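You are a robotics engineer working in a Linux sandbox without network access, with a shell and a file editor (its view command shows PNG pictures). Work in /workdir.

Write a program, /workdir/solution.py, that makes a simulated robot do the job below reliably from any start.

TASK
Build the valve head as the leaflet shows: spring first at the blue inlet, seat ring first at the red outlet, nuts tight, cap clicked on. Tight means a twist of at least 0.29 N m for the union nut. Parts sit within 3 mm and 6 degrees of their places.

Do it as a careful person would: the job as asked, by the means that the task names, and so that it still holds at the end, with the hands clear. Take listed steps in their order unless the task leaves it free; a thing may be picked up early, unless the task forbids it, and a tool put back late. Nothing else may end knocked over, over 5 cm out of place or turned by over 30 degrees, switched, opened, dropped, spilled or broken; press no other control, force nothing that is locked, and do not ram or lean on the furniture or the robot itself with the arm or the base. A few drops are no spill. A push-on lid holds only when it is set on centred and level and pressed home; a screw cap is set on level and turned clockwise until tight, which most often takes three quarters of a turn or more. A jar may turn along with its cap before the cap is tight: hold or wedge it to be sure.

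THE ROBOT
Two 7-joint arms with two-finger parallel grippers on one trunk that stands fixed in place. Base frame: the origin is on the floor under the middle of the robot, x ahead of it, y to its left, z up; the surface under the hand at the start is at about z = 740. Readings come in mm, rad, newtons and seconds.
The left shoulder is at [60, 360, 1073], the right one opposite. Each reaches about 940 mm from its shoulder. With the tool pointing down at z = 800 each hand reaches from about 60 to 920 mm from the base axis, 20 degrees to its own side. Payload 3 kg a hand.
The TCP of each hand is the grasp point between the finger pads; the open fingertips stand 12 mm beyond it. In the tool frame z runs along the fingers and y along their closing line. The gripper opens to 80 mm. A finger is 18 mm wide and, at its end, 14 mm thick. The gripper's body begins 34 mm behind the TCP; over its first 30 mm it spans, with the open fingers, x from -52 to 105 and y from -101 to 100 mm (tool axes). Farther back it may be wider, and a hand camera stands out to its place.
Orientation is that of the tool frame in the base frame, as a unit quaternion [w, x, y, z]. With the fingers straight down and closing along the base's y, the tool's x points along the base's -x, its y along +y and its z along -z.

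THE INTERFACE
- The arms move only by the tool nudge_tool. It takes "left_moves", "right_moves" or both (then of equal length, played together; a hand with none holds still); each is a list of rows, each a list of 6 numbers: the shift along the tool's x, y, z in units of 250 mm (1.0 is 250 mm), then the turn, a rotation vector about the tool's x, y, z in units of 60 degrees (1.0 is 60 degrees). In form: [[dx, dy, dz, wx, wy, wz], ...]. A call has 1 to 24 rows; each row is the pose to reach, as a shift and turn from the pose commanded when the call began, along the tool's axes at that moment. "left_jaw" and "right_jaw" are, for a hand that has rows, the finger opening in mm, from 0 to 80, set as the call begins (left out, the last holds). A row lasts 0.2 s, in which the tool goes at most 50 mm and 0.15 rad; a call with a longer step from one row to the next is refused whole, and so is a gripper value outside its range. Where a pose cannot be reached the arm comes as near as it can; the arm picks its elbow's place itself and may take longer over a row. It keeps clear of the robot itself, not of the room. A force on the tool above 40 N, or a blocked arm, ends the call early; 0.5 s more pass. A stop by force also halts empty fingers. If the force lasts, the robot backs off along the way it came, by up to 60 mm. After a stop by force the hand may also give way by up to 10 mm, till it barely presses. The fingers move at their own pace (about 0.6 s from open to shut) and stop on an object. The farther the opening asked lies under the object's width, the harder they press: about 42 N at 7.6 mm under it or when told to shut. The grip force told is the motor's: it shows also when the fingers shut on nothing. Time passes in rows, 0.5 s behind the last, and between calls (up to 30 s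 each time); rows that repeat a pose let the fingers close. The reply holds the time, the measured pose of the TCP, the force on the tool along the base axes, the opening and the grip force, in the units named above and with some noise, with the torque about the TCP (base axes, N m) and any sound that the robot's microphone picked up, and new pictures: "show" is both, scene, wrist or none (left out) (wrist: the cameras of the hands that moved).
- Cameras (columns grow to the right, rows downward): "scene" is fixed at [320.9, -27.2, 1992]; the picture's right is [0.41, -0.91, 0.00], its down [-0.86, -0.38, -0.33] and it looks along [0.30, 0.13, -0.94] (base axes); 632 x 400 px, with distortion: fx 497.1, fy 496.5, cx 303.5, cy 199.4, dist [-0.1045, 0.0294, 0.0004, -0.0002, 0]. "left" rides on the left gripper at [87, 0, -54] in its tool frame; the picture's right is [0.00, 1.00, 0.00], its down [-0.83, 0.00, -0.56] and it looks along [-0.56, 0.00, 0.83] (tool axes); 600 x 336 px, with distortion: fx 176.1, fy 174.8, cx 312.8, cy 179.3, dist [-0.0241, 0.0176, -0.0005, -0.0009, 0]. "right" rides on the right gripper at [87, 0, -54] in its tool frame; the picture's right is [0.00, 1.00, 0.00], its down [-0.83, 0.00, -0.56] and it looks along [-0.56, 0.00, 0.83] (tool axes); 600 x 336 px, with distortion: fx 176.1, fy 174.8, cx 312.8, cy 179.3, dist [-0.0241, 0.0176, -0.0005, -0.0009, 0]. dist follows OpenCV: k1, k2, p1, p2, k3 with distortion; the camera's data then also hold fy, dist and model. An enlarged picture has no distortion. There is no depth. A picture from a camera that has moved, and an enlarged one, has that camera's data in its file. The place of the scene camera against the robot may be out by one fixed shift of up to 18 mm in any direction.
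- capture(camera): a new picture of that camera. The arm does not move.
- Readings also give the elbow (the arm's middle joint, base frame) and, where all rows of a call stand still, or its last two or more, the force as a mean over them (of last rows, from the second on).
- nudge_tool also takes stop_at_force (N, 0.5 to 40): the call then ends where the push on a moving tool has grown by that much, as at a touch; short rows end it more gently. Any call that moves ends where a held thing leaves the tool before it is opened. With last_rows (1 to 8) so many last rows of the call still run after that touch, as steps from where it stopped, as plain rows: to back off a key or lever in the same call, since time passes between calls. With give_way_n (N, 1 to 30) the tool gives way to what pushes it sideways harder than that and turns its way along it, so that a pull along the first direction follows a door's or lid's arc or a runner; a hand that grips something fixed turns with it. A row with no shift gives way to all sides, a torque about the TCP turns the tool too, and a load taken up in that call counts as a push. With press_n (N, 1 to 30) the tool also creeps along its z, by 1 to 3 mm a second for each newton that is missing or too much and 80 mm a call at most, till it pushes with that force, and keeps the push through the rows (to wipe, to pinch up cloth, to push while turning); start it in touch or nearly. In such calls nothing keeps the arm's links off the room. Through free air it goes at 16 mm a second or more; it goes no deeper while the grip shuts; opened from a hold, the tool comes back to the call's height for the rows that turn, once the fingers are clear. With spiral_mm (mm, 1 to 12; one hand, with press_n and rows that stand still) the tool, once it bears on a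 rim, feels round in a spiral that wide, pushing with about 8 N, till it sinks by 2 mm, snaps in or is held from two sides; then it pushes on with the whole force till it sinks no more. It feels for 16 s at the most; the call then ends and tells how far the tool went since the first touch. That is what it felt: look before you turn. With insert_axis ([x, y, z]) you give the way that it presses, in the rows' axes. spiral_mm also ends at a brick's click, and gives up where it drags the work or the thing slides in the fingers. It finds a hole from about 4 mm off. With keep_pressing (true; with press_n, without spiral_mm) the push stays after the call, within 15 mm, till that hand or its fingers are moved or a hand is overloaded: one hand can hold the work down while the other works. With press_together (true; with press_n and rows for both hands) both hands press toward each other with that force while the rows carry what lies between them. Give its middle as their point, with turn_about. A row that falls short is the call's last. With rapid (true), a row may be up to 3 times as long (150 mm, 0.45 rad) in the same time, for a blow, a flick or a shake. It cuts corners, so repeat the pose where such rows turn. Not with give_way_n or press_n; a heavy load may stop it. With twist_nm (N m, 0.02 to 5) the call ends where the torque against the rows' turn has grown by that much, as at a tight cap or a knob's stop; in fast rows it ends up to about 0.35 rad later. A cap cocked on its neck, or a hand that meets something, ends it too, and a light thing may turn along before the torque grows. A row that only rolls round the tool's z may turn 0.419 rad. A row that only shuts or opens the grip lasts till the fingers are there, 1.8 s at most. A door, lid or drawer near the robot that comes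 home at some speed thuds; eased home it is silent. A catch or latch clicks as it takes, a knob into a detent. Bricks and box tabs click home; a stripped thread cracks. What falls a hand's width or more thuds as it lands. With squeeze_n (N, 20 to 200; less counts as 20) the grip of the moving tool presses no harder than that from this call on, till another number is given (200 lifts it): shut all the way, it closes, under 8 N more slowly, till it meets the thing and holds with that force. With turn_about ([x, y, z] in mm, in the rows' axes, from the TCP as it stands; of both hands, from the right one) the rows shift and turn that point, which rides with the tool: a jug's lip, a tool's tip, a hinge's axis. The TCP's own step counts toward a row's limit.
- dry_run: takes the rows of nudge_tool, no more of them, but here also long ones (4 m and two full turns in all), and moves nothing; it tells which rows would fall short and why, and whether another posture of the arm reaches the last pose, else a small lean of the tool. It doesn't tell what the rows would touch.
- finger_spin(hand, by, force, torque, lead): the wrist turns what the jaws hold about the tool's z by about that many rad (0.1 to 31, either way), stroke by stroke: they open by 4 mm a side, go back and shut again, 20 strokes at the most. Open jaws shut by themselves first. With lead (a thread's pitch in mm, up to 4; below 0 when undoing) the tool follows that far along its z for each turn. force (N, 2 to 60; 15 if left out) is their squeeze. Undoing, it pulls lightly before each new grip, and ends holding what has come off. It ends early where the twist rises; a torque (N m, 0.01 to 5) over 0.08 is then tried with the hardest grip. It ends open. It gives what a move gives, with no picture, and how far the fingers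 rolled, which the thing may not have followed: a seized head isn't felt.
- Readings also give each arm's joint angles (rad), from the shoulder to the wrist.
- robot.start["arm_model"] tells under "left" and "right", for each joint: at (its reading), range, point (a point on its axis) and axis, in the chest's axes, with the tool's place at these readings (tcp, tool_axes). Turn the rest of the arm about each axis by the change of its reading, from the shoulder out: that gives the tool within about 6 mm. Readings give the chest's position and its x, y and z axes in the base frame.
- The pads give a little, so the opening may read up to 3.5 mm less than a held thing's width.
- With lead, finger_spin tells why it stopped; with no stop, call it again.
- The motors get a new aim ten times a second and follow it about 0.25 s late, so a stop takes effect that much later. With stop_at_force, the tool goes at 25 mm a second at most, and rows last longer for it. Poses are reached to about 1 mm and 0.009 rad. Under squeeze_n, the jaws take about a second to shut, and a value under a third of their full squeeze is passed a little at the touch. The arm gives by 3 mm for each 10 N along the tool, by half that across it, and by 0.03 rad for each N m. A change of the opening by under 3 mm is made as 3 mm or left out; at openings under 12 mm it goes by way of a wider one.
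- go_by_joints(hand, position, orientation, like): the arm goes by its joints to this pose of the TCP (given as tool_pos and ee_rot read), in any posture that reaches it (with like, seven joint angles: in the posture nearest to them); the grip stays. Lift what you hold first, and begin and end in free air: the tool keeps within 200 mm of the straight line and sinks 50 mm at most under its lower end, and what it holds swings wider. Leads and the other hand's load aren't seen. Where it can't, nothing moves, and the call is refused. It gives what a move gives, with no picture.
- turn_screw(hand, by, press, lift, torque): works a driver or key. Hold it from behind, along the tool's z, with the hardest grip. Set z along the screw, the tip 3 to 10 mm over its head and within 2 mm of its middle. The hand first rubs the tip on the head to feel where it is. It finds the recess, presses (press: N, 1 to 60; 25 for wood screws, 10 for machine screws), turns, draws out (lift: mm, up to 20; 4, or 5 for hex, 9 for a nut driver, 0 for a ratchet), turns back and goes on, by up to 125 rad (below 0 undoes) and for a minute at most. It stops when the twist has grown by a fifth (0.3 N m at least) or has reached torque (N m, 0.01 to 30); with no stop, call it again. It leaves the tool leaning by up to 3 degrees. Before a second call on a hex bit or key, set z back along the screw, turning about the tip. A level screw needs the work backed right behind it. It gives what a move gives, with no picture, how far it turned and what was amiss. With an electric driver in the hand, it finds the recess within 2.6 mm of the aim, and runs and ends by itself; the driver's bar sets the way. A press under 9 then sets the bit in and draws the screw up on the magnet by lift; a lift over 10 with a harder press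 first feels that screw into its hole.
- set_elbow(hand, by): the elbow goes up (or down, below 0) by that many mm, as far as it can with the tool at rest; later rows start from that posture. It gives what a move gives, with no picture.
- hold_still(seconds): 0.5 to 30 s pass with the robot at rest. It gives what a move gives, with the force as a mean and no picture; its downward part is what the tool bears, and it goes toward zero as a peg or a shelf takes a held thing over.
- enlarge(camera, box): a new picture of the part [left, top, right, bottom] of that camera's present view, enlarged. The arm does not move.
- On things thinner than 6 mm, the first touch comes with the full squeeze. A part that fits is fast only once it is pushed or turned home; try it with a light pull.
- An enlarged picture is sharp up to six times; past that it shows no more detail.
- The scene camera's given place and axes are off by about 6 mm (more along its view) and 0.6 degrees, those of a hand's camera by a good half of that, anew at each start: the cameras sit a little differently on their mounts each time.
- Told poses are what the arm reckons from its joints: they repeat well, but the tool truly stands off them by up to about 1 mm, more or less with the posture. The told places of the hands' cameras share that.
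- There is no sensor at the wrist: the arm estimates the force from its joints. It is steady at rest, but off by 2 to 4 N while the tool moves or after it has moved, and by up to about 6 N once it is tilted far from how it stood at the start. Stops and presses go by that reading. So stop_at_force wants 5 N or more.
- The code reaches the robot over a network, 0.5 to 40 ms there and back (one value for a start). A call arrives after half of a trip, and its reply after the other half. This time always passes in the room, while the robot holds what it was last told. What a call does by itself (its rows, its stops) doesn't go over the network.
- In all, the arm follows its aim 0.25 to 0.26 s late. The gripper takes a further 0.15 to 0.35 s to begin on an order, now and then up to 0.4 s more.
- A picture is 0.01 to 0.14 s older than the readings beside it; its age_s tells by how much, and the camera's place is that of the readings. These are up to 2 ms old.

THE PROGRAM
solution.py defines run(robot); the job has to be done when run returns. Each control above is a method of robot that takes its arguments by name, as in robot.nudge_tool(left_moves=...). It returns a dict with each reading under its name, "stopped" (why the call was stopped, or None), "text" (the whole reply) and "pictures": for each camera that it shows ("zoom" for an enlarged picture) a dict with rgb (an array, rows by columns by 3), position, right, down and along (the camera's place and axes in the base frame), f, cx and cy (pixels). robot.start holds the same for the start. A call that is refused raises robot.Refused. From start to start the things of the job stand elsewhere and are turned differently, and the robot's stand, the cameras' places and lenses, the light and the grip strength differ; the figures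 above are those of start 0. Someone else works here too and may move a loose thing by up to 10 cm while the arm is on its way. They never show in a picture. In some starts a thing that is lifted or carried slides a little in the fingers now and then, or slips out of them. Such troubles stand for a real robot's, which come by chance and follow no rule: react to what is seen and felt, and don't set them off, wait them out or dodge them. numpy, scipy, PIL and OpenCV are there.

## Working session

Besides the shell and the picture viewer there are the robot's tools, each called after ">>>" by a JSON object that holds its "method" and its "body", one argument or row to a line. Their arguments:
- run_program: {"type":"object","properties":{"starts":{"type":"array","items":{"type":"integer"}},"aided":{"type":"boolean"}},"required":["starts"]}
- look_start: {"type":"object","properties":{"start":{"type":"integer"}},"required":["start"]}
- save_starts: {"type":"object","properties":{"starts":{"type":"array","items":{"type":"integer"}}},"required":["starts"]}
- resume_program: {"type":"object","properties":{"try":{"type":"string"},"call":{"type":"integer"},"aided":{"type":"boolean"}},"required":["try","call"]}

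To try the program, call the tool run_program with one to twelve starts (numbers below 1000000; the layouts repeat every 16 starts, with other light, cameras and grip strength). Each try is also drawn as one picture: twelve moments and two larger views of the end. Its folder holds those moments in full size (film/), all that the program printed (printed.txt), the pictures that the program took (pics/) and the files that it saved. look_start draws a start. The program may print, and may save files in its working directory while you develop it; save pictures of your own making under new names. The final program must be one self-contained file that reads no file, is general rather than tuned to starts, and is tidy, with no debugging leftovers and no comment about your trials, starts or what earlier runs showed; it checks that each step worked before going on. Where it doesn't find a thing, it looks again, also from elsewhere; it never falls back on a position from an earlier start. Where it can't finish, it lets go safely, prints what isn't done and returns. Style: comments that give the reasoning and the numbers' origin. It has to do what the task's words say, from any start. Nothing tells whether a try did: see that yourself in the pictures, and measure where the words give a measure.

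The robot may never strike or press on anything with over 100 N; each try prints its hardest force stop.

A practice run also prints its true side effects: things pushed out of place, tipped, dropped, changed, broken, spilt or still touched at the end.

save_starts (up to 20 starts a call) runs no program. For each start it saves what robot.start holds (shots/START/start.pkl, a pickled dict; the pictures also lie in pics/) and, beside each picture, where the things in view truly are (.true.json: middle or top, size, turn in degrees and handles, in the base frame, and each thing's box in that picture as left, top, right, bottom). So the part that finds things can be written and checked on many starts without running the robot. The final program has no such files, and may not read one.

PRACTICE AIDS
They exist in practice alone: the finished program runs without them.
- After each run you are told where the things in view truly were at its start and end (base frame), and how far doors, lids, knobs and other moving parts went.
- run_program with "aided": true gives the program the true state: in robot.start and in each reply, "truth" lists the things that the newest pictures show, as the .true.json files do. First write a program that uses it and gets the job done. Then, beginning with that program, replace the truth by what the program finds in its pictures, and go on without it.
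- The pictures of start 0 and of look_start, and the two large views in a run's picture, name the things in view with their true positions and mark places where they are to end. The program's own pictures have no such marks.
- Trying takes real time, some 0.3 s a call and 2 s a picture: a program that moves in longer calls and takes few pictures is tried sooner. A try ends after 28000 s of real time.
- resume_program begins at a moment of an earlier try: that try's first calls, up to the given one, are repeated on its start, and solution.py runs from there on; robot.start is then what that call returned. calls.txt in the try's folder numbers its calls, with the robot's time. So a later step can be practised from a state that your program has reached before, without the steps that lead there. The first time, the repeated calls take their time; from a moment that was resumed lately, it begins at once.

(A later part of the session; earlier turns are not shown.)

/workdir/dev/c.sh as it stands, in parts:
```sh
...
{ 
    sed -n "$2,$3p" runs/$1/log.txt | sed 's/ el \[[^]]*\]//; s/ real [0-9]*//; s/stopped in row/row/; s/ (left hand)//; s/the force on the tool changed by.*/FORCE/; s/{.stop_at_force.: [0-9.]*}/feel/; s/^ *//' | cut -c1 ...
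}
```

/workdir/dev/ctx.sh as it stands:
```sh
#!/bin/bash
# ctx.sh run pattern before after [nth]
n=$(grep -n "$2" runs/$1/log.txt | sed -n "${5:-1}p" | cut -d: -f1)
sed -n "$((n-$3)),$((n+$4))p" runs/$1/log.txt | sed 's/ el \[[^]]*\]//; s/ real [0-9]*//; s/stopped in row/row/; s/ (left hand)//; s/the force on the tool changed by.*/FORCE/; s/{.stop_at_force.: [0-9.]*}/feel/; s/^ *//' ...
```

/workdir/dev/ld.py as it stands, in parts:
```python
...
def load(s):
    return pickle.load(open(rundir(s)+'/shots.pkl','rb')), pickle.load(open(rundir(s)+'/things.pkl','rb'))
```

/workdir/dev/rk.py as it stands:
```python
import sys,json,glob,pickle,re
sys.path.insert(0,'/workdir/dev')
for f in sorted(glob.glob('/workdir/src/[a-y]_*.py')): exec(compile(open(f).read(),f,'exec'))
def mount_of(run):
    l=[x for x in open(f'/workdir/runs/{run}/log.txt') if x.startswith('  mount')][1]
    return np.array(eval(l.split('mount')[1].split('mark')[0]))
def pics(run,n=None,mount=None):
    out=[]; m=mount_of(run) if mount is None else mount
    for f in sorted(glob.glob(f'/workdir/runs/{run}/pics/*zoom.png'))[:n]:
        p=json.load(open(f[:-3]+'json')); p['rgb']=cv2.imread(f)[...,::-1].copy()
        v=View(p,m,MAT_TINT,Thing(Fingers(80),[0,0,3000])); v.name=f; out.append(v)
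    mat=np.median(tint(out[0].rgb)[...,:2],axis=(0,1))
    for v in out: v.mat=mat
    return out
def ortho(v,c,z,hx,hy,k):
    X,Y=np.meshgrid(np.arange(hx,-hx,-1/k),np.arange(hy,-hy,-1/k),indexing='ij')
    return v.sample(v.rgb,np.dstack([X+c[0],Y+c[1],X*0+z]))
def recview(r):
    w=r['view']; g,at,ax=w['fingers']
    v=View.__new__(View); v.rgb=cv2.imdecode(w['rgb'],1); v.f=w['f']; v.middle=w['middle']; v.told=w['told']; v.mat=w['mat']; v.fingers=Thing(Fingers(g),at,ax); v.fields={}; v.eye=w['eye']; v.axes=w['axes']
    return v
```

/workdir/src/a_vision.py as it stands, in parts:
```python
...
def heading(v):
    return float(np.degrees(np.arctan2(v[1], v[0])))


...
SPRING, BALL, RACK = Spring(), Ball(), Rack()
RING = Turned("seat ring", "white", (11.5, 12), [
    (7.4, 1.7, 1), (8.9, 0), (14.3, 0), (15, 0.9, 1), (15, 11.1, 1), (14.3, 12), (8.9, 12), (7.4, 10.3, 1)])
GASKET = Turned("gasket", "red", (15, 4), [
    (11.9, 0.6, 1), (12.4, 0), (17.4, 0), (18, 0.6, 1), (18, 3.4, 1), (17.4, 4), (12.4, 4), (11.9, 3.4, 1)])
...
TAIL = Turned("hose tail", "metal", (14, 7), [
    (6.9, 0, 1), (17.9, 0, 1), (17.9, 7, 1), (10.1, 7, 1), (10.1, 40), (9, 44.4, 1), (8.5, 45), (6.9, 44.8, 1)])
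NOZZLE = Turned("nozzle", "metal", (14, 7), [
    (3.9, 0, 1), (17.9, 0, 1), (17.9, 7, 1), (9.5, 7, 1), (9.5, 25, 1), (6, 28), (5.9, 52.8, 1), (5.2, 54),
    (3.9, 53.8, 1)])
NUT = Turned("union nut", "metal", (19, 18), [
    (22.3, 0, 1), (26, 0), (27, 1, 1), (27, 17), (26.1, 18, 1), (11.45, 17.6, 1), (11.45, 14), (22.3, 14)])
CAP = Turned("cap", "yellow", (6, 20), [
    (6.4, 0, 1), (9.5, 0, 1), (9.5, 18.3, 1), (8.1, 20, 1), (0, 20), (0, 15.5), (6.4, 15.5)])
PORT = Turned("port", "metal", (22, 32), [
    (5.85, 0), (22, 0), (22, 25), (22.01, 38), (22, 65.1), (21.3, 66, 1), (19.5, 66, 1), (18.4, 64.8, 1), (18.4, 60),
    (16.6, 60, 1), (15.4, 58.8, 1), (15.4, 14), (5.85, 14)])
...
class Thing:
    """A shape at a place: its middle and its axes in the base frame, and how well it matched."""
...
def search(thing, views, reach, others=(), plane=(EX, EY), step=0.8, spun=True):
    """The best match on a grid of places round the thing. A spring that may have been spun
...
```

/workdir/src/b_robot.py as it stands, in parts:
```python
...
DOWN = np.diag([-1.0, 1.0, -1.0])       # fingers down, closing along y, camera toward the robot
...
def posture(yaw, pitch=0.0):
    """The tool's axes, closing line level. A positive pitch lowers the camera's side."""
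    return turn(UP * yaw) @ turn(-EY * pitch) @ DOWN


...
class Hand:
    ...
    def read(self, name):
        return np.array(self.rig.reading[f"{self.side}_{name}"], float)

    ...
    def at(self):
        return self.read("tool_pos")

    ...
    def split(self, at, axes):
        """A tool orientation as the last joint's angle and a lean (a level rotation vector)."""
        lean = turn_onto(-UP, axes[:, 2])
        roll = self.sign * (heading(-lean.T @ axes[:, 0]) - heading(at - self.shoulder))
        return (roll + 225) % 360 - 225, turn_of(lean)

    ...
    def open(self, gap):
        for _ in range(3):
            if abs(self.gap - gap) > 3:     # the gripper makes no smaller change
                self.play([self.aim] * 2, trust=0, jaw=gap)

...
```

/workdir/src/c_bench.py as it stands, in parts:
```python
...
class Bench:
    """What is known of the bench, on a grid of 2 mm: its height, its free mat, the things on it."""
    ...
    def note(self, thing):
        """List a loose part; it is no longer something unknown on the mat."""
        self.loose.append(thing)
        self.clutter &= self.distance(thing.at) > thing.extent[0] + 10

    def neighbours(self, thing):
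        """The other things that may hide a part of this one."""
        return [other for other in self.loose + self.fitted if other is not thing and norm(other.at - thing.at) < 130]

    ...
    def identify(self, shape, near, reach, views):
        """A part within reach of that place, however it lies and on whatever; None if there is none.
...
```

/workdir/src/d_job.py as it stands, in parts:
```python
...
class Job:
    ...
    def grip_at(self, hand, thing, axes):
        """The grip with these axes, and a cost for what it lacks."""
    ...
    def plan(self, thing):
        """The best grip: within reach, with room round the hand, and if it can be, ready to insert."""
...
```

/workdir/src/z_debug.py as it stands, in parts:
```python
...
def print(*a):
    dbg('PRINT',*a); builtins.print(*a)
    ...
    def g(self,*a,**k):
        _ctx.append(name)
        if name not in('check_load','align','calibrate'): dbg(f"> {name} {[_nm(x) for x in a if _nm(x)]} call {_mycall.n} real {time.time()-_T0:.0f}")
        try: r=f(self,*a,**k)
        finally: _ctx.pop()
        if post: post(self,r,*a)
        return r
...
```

```bash
cd /workdir; sed -n '249,256p;428,445p' runs/033_start1/log.txt | sed 's/stopped in row/row/; s/ (left hand)//; s/^ *//; s/ real.*//; s/the force on the tool passed its limit/LIMIT/; s/(the readings.*//' | cut -c1-170; for s in 3 4 5; do echo == $s; grep -B3 "passed its\|short\|blocked\|stopped" runs/033_start$s/log.txt | grep -v "stop_at_force" | tail -5 | cut -c1-260; done
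```

```text
> set_down [] call 194
mv l t=277.2 n=4  p=[738.9, 200.1, 831.8] gap 19.8/19.5 F [-2.9, -1.2, 0.0] Tz -0.2 el [297.0, 216.0, 1245.0] 
mv tuck t=278.1 p=[738.8, 201.1, 831.5] el [305.0, 238.0, 1251.0] 
mv l t=279.4 n=4  p=[738.7, 201.0, 831.4] gap 19.8/19.4 F [-3.0, -2.1, -0.2] Tz -0.14 el [305.0, 238.0, 1251.0] 
TILTED ('barbed hose tail', (739.0, 203.0, 826.0)) 102
fit#36 [check_load] hose tail at [738.8, 201.4, 825.9] tilt 101.2 score 0.65 col 1.00 | err [-0.2, -1.6, -0.1] tilt 102
load [1.86, -0.36, 5.16] False
mv l t=282.1 n=9  p=[739.4, 199.6, 830.6] gap 19.8/19.1 F [-3.2, -1.7, 0.3] Tz -0.02 el [311.0, 235.0, 1241.0] 
mv l t=559.6 n=9  p=[400.9, 157.7, 810.5] gap 19.8/19.2 F [1.1, 1.6, 0.5] Tz -0.03 el [-114.0, 85.0, 1044.0] 
mv l t=560.3 n=9  p=[400.9, 157.6, 810.4] gap 19.8/19.0 F [1.0, 1.6, 0.5] Tz -0.03 el [-114.0, 85.0, 1044.0] 
TILTED ('barbed hose tail', (404.0, 155.0, 806.0)) 63
mv l t=562.8 n=9  p=[373.6, 211.8, 776.5] gap 19.8/19.0 F [-0.7, -0.8, 0.9] Tz -0.16 el [2.0, 39.0, 1089.0] 
mv l t=565.3 n=10  p=[373.3, 276.3, 774.1] gap 19.8/19.2 F [-0.4, 0.6, 0.5] Tz -0.24 el [82.0, 36.0, 1107.0] 
mv l t=567.6 n=9  p=[380.7, 340.2, 772.3] gap 19.8/18.5 F [-1.9, -1.1, 2.3] Tz -0.1 el [138.0, 43.0, 1091.0] 
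mv l t=570.0 n=9  p=[391.0, 403.6, 773.9] gap 19.8/19.3 F [-1.6, -0.5, 1.2] Tz 0.03 el [191.0, 61.0, 1086.0] 
mv tuck t=571.5 p=[336.4, 436.9, 762.1] el [212.0, 77.0, 1130.0] ['stopped: LIMIT at 44 N 
mv l t=573.0 n=5  p=[345.5, 451.0, 776.0] gap 19.6/19.1 F [-0.2, -0.9, 1.6] Tz -0.09 el [207.0, 71.0, 1112.0] 
TILTED ('barbed hose tail', (344.0, 452.0, 782.0)) 36
mv tuck t=574.4 p=[298.3, 456.6, 762.3] el [219.0, 85.0, 1148.0] ['stopped: LIMIT at 54 N 
mv l t=576.7 n=9  p=[315.7, 485.4, 762.1] gap 19.6/18.7 F [-1.8, -5.2, 12.3] Tz 0.0 el [173.0, 65.0, 1156.0] 
mv tuck t=578.0 p=[340.0, 464.2, 762.2] el [172.0, 66.0, 1160.0] ['stopped: LIMIT at 41 N 
mv l t=580.5 n=10  p=[388.5, 480.8, 782.1] gap 19.6/18.5 F [-0.2, 0.8, -0.7] Tz -0.04 el [144.0, 52.0, 1143.0] 
mv tuck t=582.1 p=[352.7, 482.7, 762.0] el [166.0, 69.0, 1175.0] ['stopped: LIMIT at 42 N 
mv l t=582.8 n=1  p=[369.3, 481.0, 769.5] gap 19.6/18.4 F [-0.9, 0.8, 1.7] Tz 0.1 el [163.0, 67.0, 1174.0] 
TILTED ('barbed hose tail', (368.0, 483.0, 775.0)) 38
mv l t=584.2 n=8 {'stop_at_force': 7.0} p=[376.7, 479.8, 762.2] gap 19.6/19.1 F [-0.8, 0.1, 1.9] Tz 0.12 el [169.0, 67.0, 1168.0] ['row 4: the force on the tool changed b
== 3
    j.travel(level(t.at)+UP*800,ax)
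    ~~~~~~~~^^^^^^^^^^^^^^^^^^^^^^^
  File "solution.py", line 993, in travel
    raise Mishap("the arm was stopped on its way")
<run_path>.Mishap: the arm was stopped on its way
== 4
    j.travel(level(t.at)+UP*800,ax)
    ~~~~~~~~^^^^^^^^^^^^^^^^^^^^^^^
  File "solution.py", line 993, in travel
    raise Mishap("the arm was stopped on its way")
<run_path>.Mishap: the arm was stopped on its way
== 5
    self.travel(viewpoint(target, axes, distance, slant), axes)
    ~~~~~~~~~~~^^^^^^^^^^^^^^^^^^^^^^^^^^^^^^^^^^^^^^^^^^^^^^^^
  File "solution.py", line 993, in travel
    raise Mishap("the arm was stopped on its way")
<run_path>.Mishap: the arm was stopped on its way
```

View /workdir/runs/033_start1/film.png

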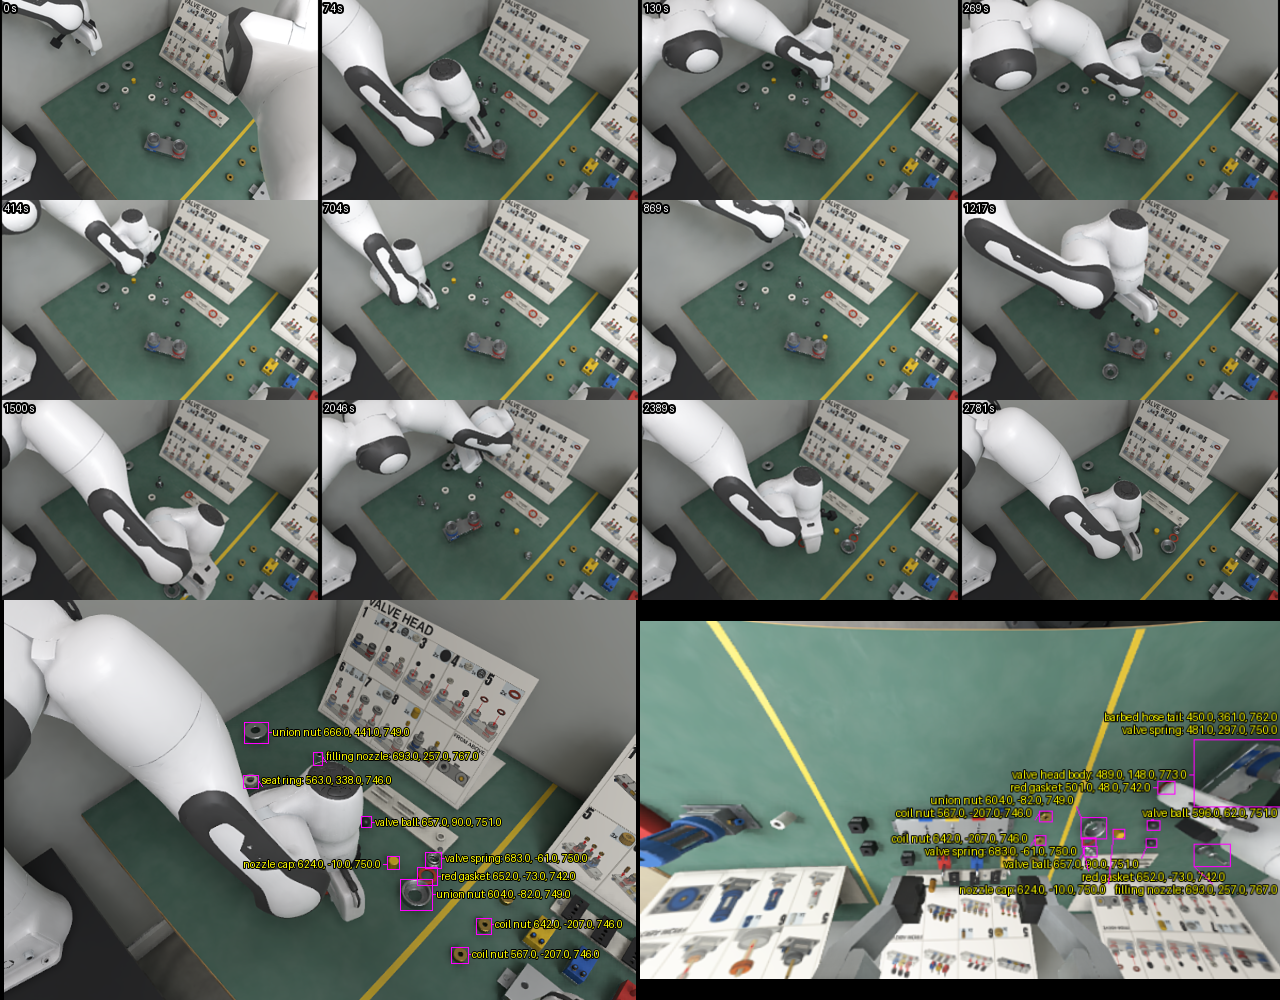

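```bash
cd /workdir; sed -n '256,290p' runs/033_start1/log.txt | grep -v TILTED | sed 's/stopped in row/row/; s/ (left hand)//; s/^ *//; s/ real.*//; s/the force on the tool passed its limit/LIMIT/; s/(the readings.*//; s/gap .* el/el/' | cut -c1-170; python - <<'E'
import re
L=open('/workdir/runs/033_start1/calls.txt').read().split('\n')
for l in L[196:203]: print(l[:260])
E
for s in 3 4 5; do echo == $s; grep "^    mv" runs/033_start$s/log.txt | tail -2 | cut -c1-400; done
```

```text
mv l t=282.1 n=9  p=[739.4, 199.6, 830.6] el [311.0, 235.0, 1241.0] 
mv l t=284.4 n=9  p=[739.9, 197.5, 838.5] el [315.0, 231.0, 1232.0] 
mv l t=286.7 n=9  p=[740.5, 196.9, 835.7] el [321.0, 223.0, 1214.0] 
mv tuck t=287.7 p=[740.5, 196.8, 835.5] el [313.0, 206.0, 1211.0] 
mv l t=288.6 n=2  p=[740.5, 196.9, 833.7] el [313.0, 206.0, 1210.0] 
mv l t=291.1 n=9  p=[732.4, 229.0, 835.7] el [318.0, 257.0, 1245.0] 
mv l t=293.5 n=9  p=[724.8, 260.8, 834.9] el [328.0, 302.0, 1251.0] 
mv tuck t=294.4 p=[724.6, 260.5, 834.0] el [325.0, 286.0, 1249.0] 
mv l t=296.7 n=9  p=[716.8, 292.7, 835.6] el [347.0, 331.0, 1226.0] 
mv l t=299.0 n=9  p=[708.8, 324.8, 835.4] el [373.0, 381.0, 1165.0] 
mv l t=300.6 n=5  p=[707.1, 332.4, 833.8] el [377.0, 393.0, 1143.0] 
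mv tuck t=301.6 p=[707.2, 332.2, 833.7] el [379.0, 385.0, 1141.0] 
mv l t=303.9 n=9  p=[718.0, 334.8, 834.4] el [352.0, 349.0, 1219.0] 
mv l t=306.2 n=9  p=[727.5, 337.4, 830.1] el [325.0, 332.0, 1261.0] 
mv l t=308.5 n=9  p=[738.3, 340.1, 830.3] el [313.0, 315.0, 1275.0] 
mv l t=310.8 n=9  p=[748.1, 342.9, 836.2] el [309.0, 260.0, 1259.0] 
mv tuck t=312.2 p=[748.2, 342.8, 835.8] el [314.0, 287.0, 1265.0] 
mv l t=314.5 n=9  p=[757.7, 344.6, 835.7] el [297.0, 158.0, 1171.0] 
mv l t=315.4 n=2  p=[757.2, 345.0, 833.8] el [297.0, 158.0, 1169.0] 
mv l t=317.6 n=9  p=[692.7, 317.4, 834.4] el [299.0, 217.0, 1244.0] 
mv l t=318.4 n=6  p=[692.2, 317.3, 835.2] el [299.0, 218.0, 1245.0] 
mv l t=320.9 n=9  p=[689.7, 282.9, 836.5] el [283.0, 272.0, 1294.0] 
mv tuck t=322.1 p=[651.9, 270.7, 836.1] el [276.0, 295.0, 1310.0] 
mv l t=324.4 n=9  p=[625.3, 232.3, 831.8] el [258.0, 296.0, 1324.0] 
mv l t=326.7 n=9  p=[614.3, 199.8, 831.1] el [268.0, 271.0, 1308.0] 
mv l t=329.0 n=9  p=[604.5, 166.9, 833.5] el [298.0, 248.0, 1266.0] 
mv l t=331.3 n=9  p=[594.1, 133.7, 819.0] el [339.0, 229.0, 1181.0] 
mv l t=332.8 n=5  p=[591.1, 126.2, 817.9] el [346.0, 229.0, 1160.0] 
mv l t=335.3 n=9  p=[623.6, 150.5, 835.2] el [321.0, 210.0, 1200.0] 
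mv l t=337.6 n=9  p=[654.1, 175.3, 835.6] el [301.0, 190.0, 1213.0] 
197 279.4 s nudge_tool
198 279.4 s enlarge
199 282.1 s nudge_tool
200 284.4 s nudge_tool
201 286.7 s nudge_tool
202 287.7 s go_by_joints
203 288.6 s nudge_tool
== 3
    mv tuck t=312.7 p=[740.4, 255.7, 831.8] el [319.0, 323.0, 1268.0] 
    mv l t=316.5 n=9  p=[739.6, 247.9, 837.9] gap 28.9/17.3 F [0.2, 3.0, -1.7] Tz -0.15 el [324.0, 487.0, 1217.0] ['the left forearm leant on something, up to 43 N', 'stopped in row 5 (left hand): the arm was blocked; the commanded pose is now the measured one']
== 4
    mv tuck t=325.7 p=[584.3, 347.8, 925.7] el [202.0, 374.0, 1367.0] 
    mv l t=327.6 n=9  p=[583.2, 340.3, 989.4] gap 53.8/17.4 F [-2.0, 1.1, -0.7] Tz 0.15 el [181.0, 379.0, 1376.0] ['the left wrist leant on something, up to 33 N', 'stopped in row 8 (left hand): the arm was blocked (hand on something outside); the commanded pose is now the m']
== 5
    mv tuck t=156.5 p=[723.3, 224.7, 807.6] el [342.0, 432.0, 1220.0] ['the left forearm leant on something, up to 29 N', 'stopped (left hand): the arm was blocked (forearm on something outside); the commanded pose is now the measure']
    mv l t=158.1 n=9  p=[722.3, 209.0, 808.6] gap 37.4/0.1 F [1.5, -0.9, 0.2] Tz -0.1 el [344.0, 420.0, 1223.0] ['the left forearm leant on something, up to 34 N', 'stopped in row 2 (left hand): the arm was blocked (forearm on something outside); the commanded pose is now th']
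```

```bash
cd /workdir; grep -n "enlarge" runs/033_start1/calls.txt | awk -F'[: ]' '$2>198 && $2<260{print $2}' | tr '\n' ' '; python - <<'E'
import glob,cv2,numpy as np,re
fs=sorted(glob.glob('/workdir/runs/033_start1/pics/*zoom.png'),key=lambda f:int(re.findall(r'(\d+)_zoom',f)[0]))
print([f[-12:-9] for f in fs[45:62]])
sel=[f for f in fs if 215<int(re.findall(r'(\d+)_zoom',f)[0])<330][:6]
print(sel)
ims=[cv2.resize(cv2.imread(f),(480,268)) for f in sel]
cv2.imwrite('/tmp/t.jpg',np.vstack([np.hstack(ims[i:i+2]) for i in (0,2,4)]))
E
```

```text
204 211 220 223 231 237 243 246 250 258 ['230', '237', '245', '255', '261', '270', '277', '283', '287', '291', '300', '308', '315', '321', '332', '338', '345']
['/workdir/runs/033_start1/pics/220_zoom.png', '/workdir/runs/033_start1/pics/226_zoom.png', '/workdir/runs/033_start1/pics/230_zoom.png', '/workdir/runs/033_start1/pics/237_zoom.png', '/workdir/runs/033_start1/pics/245_zoom.png', '/workdir/runs/033_start1/pics/255_zoom.png']
```

View /tmp/t.jpg

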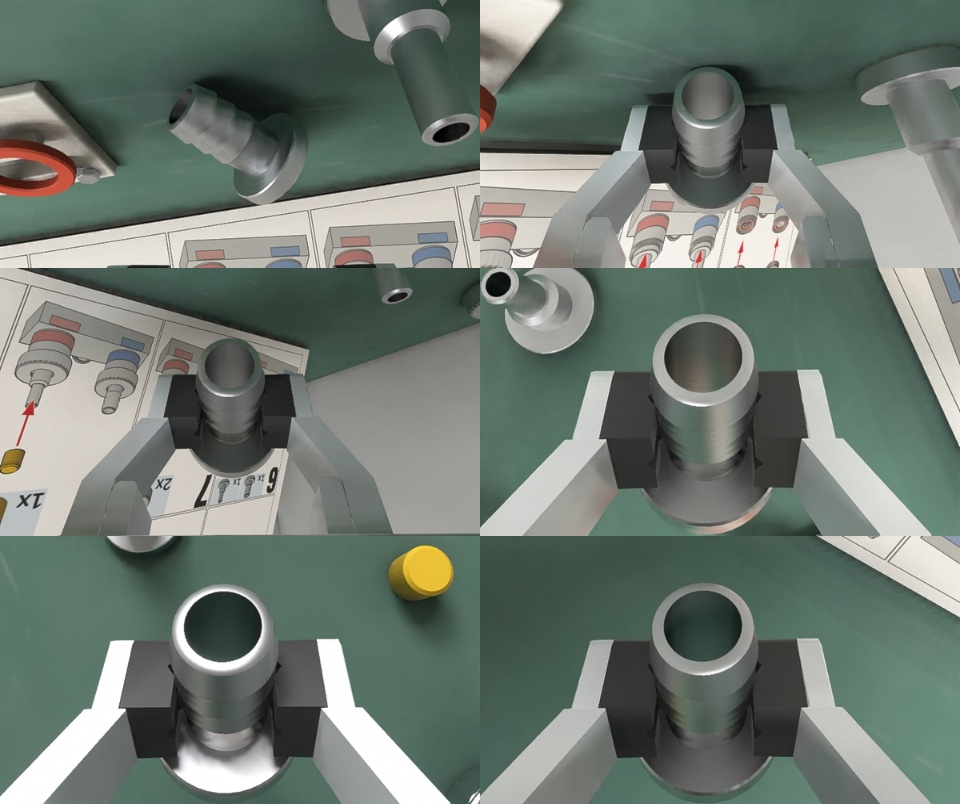

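```bash
cd /workdir; dev/ctx.sh 033_start9 "nut slipped" 9 0 1 | grep -v TILT; echo; dev/ctx.sh 033_start9 "nozzle slipped" 22 0 1 | grep -v "TILT\|tuck"; echo; dev/ctx.sh 033_start9 "did not close on the nozzle" 12 0 1| grep -v TILT;  python - <<'E'
import cv2
m=cv2.imread('/workdir/runs/033_start1/map.png'); cv2.imwrite('/tmp/t.jpg',m)
E
```

```text
mv l t=375.0 n=9  p=[462.2, 330.4, 793.4] gap 52.8/21.2 F [-0.1, -1.2, -0.9] Tz -0.16 
mv l t=377.3 n=9  p=[514.9, 350.0, 798.7] gap 52.8/21.6 F [-1.7, 0.0, -0.3] Tz -0.11 
mv l t=379.6 n=9  p=[567.0, 369.4, 800.4] gap 52.8/21.6 F [0.9, 0.0, -2.7] Tz -0.04 
mv tuck t=380.5 p=[567.2, 369.4, 800.1] 
mv l t=382.8 n=9  p=[619.9, 389.4, 802.9] gap 52.8/21.2 F [-0.3, -1.1, -3.1] Tz -0.02 
mv l t=384.7 n=7  p=[643.0, 398.0, 811.2] gap 52.8/20.9 F [0.7, -3.5, -3.8] Tz -0.22 
mv l t=387.1 n=9  p=[584.6, 408.7, 802.2] gap 52.8/21.1 F [0.4, -0.2, -1.2] Tz -0.03 
mv l t=389.5 n=9  p=[529.1, 420.6, 798.5] gap 37.4/0.0 F [0.4, -0.7, 0.3] Tz -0.16 ['row 9: the held thing left the tool; the commanded pose is now the measured one']
PRINT  M: the union nut slipped out of the fingers

mv l t=1791.5 n=9  p=[506.0, 485.9, 815.1] gap 17.4/18.4 F [4.8, 0.5, -1.6] Tz 0.14 
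mv l t=1792.2 n=1  p=[506.2, 486.0, 815.2] gap 17.4/18.9 F [4.9, 0.4, -1.6] Tz 0.14 
mv l t=1794.6 n=9  p=[534.3, 382.2, 814.3] gap 17.4/18.5 F [3.6, 0.6, -0.9] Tz 0.06 
mv l t=1797.0 n=9  p=[634.3, 310.1, 815.0] gap 17.4/18.5 F [3.3, 1.1, -1.1] Tz 0.12 
mv l t=1798.7 n=1  p=[634.0, 310.3, 814.7] gap 17.4/18.6 F [4.5, 0.0, -2.7] Tz 0.04 
mv l t=1801.1 n=9  p=[664.8, 404.7, 816.9] gap 17.4/18.7 F [4.2, -0.4, -1.4] Tz -0.02 
mv l t=1803.4 n=9  p=[696.4, 497.6, 847.3] gap 17.4/18.6 F [1.6, -1.4, 1.6] Tz -0.08 
mv l t=1805.7 n=9  p=[717.9, 565.2, 944.8] gap 17.4/18.8 F [1.4, 1.2, -1.2] Tz -0.09 
mv l t=1808.8 n=8  p=[723.8, 581.3, 1066.9] gap 17.4/18.3 F [4.5, 0.4, 1.6] Tz 0.33 
mv l t=1811.3 n=9  p=[692.5, 560.5, 830.7] gap 17.4/17.9 F [3.6, 0.7, 1.2] Tz 0.28 
mv l t=1813.6 n=9  p=[595.8, 496.7, 808.9] gap 17.4/18.6 F [5.3, 0.0, 2.0] Tz 0.14 
mv l t=1816.0 n=9  p=[500.9, 433.2, 806.9] gap 17.4/18.6 F [5.2, 0.1, 0.0] Tz 0.09 
mv l t=1817.3 n=4  p=[490.8, 426.6, 815.2] gap 17.4/18.6 F [3.9, 0.9, -0.3] Tz 0.09 
mv l t=1819.3 n=9  p=[543.3, 346.9, 814.6] gap 0.0/29.2 F [3.8, 0.2, -0.3] Tz -0.01 ['row 6: the held thing left the tool; the commanded pose is now the measured one']
PRINT  M: the nozzle slipped out of the fingers

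fit#88 [examine] nozzle at [583.2, 356.3, 751.5] tilt 103.9 score 0.69 col 0.40 | err [0.2, -0.7, -0.5] tilt 104
mv l t=1906.5 n=9  p=[558.8, 357.3, 823.1] gap 40.0/0.1 F [1.9, 0.6, 1.2] Tz -0.09 
mv l t=1908.0 n=5  p=[554.8, 358.2, 822.4] gap 40.0/0.0 F [1.1, 1.4, 1.5] Tz -0.1 
fit#89 [examine] nozzle at [583.4, 356.3, 751.2] tilt 103.9 score 0.67 col 0.36 | err [0.4, -0.7, -0.8] tilt 104
> plan [] call 1375
grip left [579.7, 357.4, 767.7] yaw -23 pitch -2 lack 216.1
mv l t=1911.4 n=10  p=[579.7, 357.0, 822.1] gap 40.0/0.1 F [1.0, -0.1, 0.3] Tz 0.02 
mv l t=1913.9 n=10 feel p=[579.5, 356.9, 777.8] gap 40.0/0.1 F [0.7, 1.8, 2.3] Tz -0.09 
mv l t=1915.8 n=7 feel p=[580.0, 357.3, 768.3] gap 40.0/0.1 F [0.3, 2.0, 4.1] Tz -0.08 
> close_on [] call 1378
mv l t=1917.9 n=2 {'squeeze_n': 20, 'left_jaw': 0.0} p=[580.1, 356.8, 769.8] gap 13.8/18.8 F [0.1, 2.0, 6.8] Tz -0.11 
mv l t=1919.7 n=2 {'left_jaw': 40.2} p=[580.3, 357.0, 769.9] gap 40.0/0.0 F [1.3, 1.1, 2.1] Tz 0.04 
PRINT  M: the fingers did not close on the nozzle as they should
```

View /tmp/t.jpg

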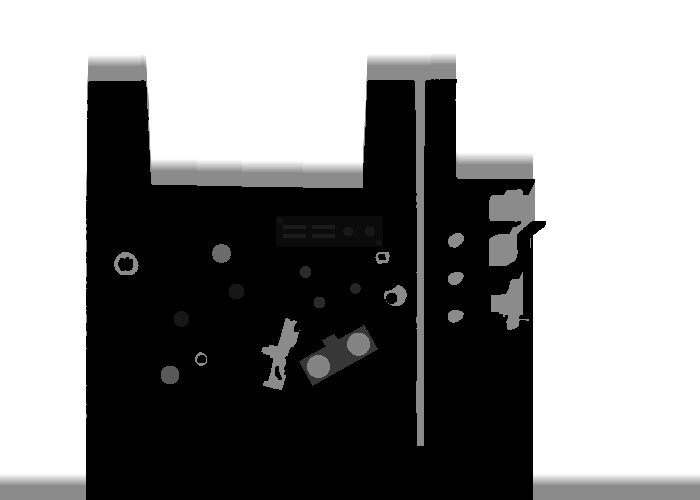

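```bash
cd /workdir; cat > dev/hk.py <<'E'
exec(open('/workdir/dev/rk.py').read())
SH={s.name:s for s in (SPRING,BALL,RING,GASKET,TAIL,NOZZLE,NUT,CAP,PORT)}
NM={'spring':'valve spring','ball':'valve ball','seat ring':'seat ring','gasket':'red gasket','hose tail':'barbed hose tail','nozzle':'filling nozzle','union nut':'union nut','cap':'nozzle cap'}
def bench_of(H):
    b=Bench(); b.top=H['top']; b.rack=H['rack'] and Thing(RACK,*H['rack'])
    b.loose=[Thing(SH[n],a,x) for n,a,x in H['loose']]; b.stacks={c:[Thing(SH[n],a,x) for n,a,x in s] for c,s in H['stacks'].items()}
    return b,[recview(dict(view=w)) for w in H['views']]
def hunts(run): return pickle.load(open(f'/workdir/runs/{run}/hunts.pkl','rb'))
def stub(b,at=(520,160,1000)):
    j=Job.__new__(Job); j.bench=b; j.bad_grips=[]; hs=[]
    for side in ('left','right'):
        h=type('H',(Hand,),dict(at=np.array(at,float),axes=DOWN,gap=40)).__new__(type('H',(Hand,),dict(at=np.array(at,float),axes=DOWN,gap=40)))
        h.side=side; h.sign=1 if side=='left' else -1; h.shoulder=np.array([60,360.*h.sign,1073]); h.load=None; hs.append(h)
    j.hands=tuple(hs); j.hand=j.main=hs[0]; return j
E
cat > /tmp/m.py <<'E'
exec(open('/workdir/dev/hk.py').read())
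H=[h for h in hunts('033_start1') if h['shape']=='spring'][-1]
b,V=bench_of(H); t=b.identify(SPRING,H['near'],H['reach'],V); print(t.at,t.tilt,t.axis,t.score); b.note(t)
j=stub(b); g=j.plan(t); print(g.at,g.axes,j.grip_at(g.hand,t,g.axes)[1])
ax=posture(heading(t.axis),0); print(j.grip_at(j.hand,t,ax))
print([(o.shape.name,o.at.round()) for o in b.neighbours(t)])
E
python /tmp/m.py
```

```text
[ 573.82662379 -105.31440135  755.03560849] 89.93542283350318 [0.76459386 0.64451141 0.00112708] 0.4680772856033635
[ 573.82662379 -105.31440135  770.54794182] [[-0.75638598 -0.57679125 -0.30853217]
 [-0.65370342  0.68347398  0.32486174]
 [ 0.0234963   0.4474094  -0.89402055]] 217.37945567618408
(Grip(hand=<__main__.H object at 0x7f073bc04590>, at=array([ 573.82662379, -105.31440135,  755.03560849]), axes=array([[-0.76459435, -0.64451182,  0.        ],
       [-0.64451182,  0.76459435,  0.        ],
       [ 0.        ,  0.        , -1.        ]]), gap=50.5), 0)
[('cap', array([622., -12., 750.])), ('port', array([510., -19., 773.]))]
```

```bash
cd /workdir; for f in runs/031_*/log.txt runs/025_*/log.txt; do python - $f <<'E'
import re,sys
L=open(sys.argv[1]).read().split('\n'); ctx=''; out=[]; seen=False
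for i,l in enumerate(L):
    if l.startswith('> '): ctx=l.split()[1]
    if l.startswith('> fit'): seen=True
    m=re.search(r'mv [lr] t=([\d.]+).*p=\[([^\]]*)\]',l)
    if m and seen and ctx not in('survey','locate','inspect'):
        p=[float(x) for x in m.group(2).split(',')]
        if p[2]>935 and p[0]>600: out.append((i,ctx,[round(x) for x in p]))
print(sys.argv[1][5:-8],out[:6])
E
done
```

```text
031_start0 [(435, 'plan', [727, 297, 941]), (574, 'plan', [714, 245, 942]), (636, 'plan', [740, 228, 937])]
031_start1 []
031_start11 []
031_start13 [(1010, 'plan', [602, 301, 974])]
031_start14 [(653, 'set_down', [680, 491, 983]), (655, 'set_down', [671, 512, 1046])]
031_start15 []
031_start4 []
031_start5 [(559, 'plan', [679, 277, 942])]
031_start8 [(422, 'plan', [723, 299, 943])]
031_start9 []
025_start0 []
025_start10 []
025_start11 []
025_start14 []
025_start4 []
025_start6 []
025_start7 []
025_start8 [(729, 'plan', [604, -46, 969]), (731, 'plan', [604, -46, 968])]
```

```bash
cd /workdir; ls; ls src dev; wc -l src/*.py; cat mk.sh
```

```text
__pycache__
dev
mk.sh
pics
runs
shots
solution.py
src
src_v1
src_v2
src_v3
start0
dev:
base.py
base2.py
c.sh
cal6.npy
ctx.sh
e.py
e1.py
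e10.py
e11.py
e12.py
e13.py
e14.py
e2.py
e3.py
e4.py
e5.py
e6.py
e7.py
e8.py
e9.py
g1.py
g2.py
g3.py
g4.py
gaskets.pkl
geo.py
gk1.py
gk2.py
hk.py
hx.py
hx2.py
ld.py
mont.py
raw.py
rk.py
rk2.py
rk3.py
rk4.py
slips.py
t1.py
t2.py
t3.py
t4.py
t5.py
tiles.py
vis0.py
vt.py
x1.py
x2.py
x3.py
x4.py
x5.py
x6.py

src:
a_vision.py
b_robot.py
c_bench.py
d_job.py
z_debug.py
  450 src/a_vision.py
  228 src/b_robot.py
  217 src/c_bench.py
  754 src/d_job.py
  103 src/z_debug.py
 1752 total
#!/bin/bash
# dev build: with the debug wrapper (and an experiment file, if given); "final": without
cd /workdir; if [ "$1" = final ]; then cat src/[a-y]_*.py > solution.py; else cat src/[a-z]_*.py $1 > solution.py; fi; python -m py_compile solution.py && wc -l solution.py
```

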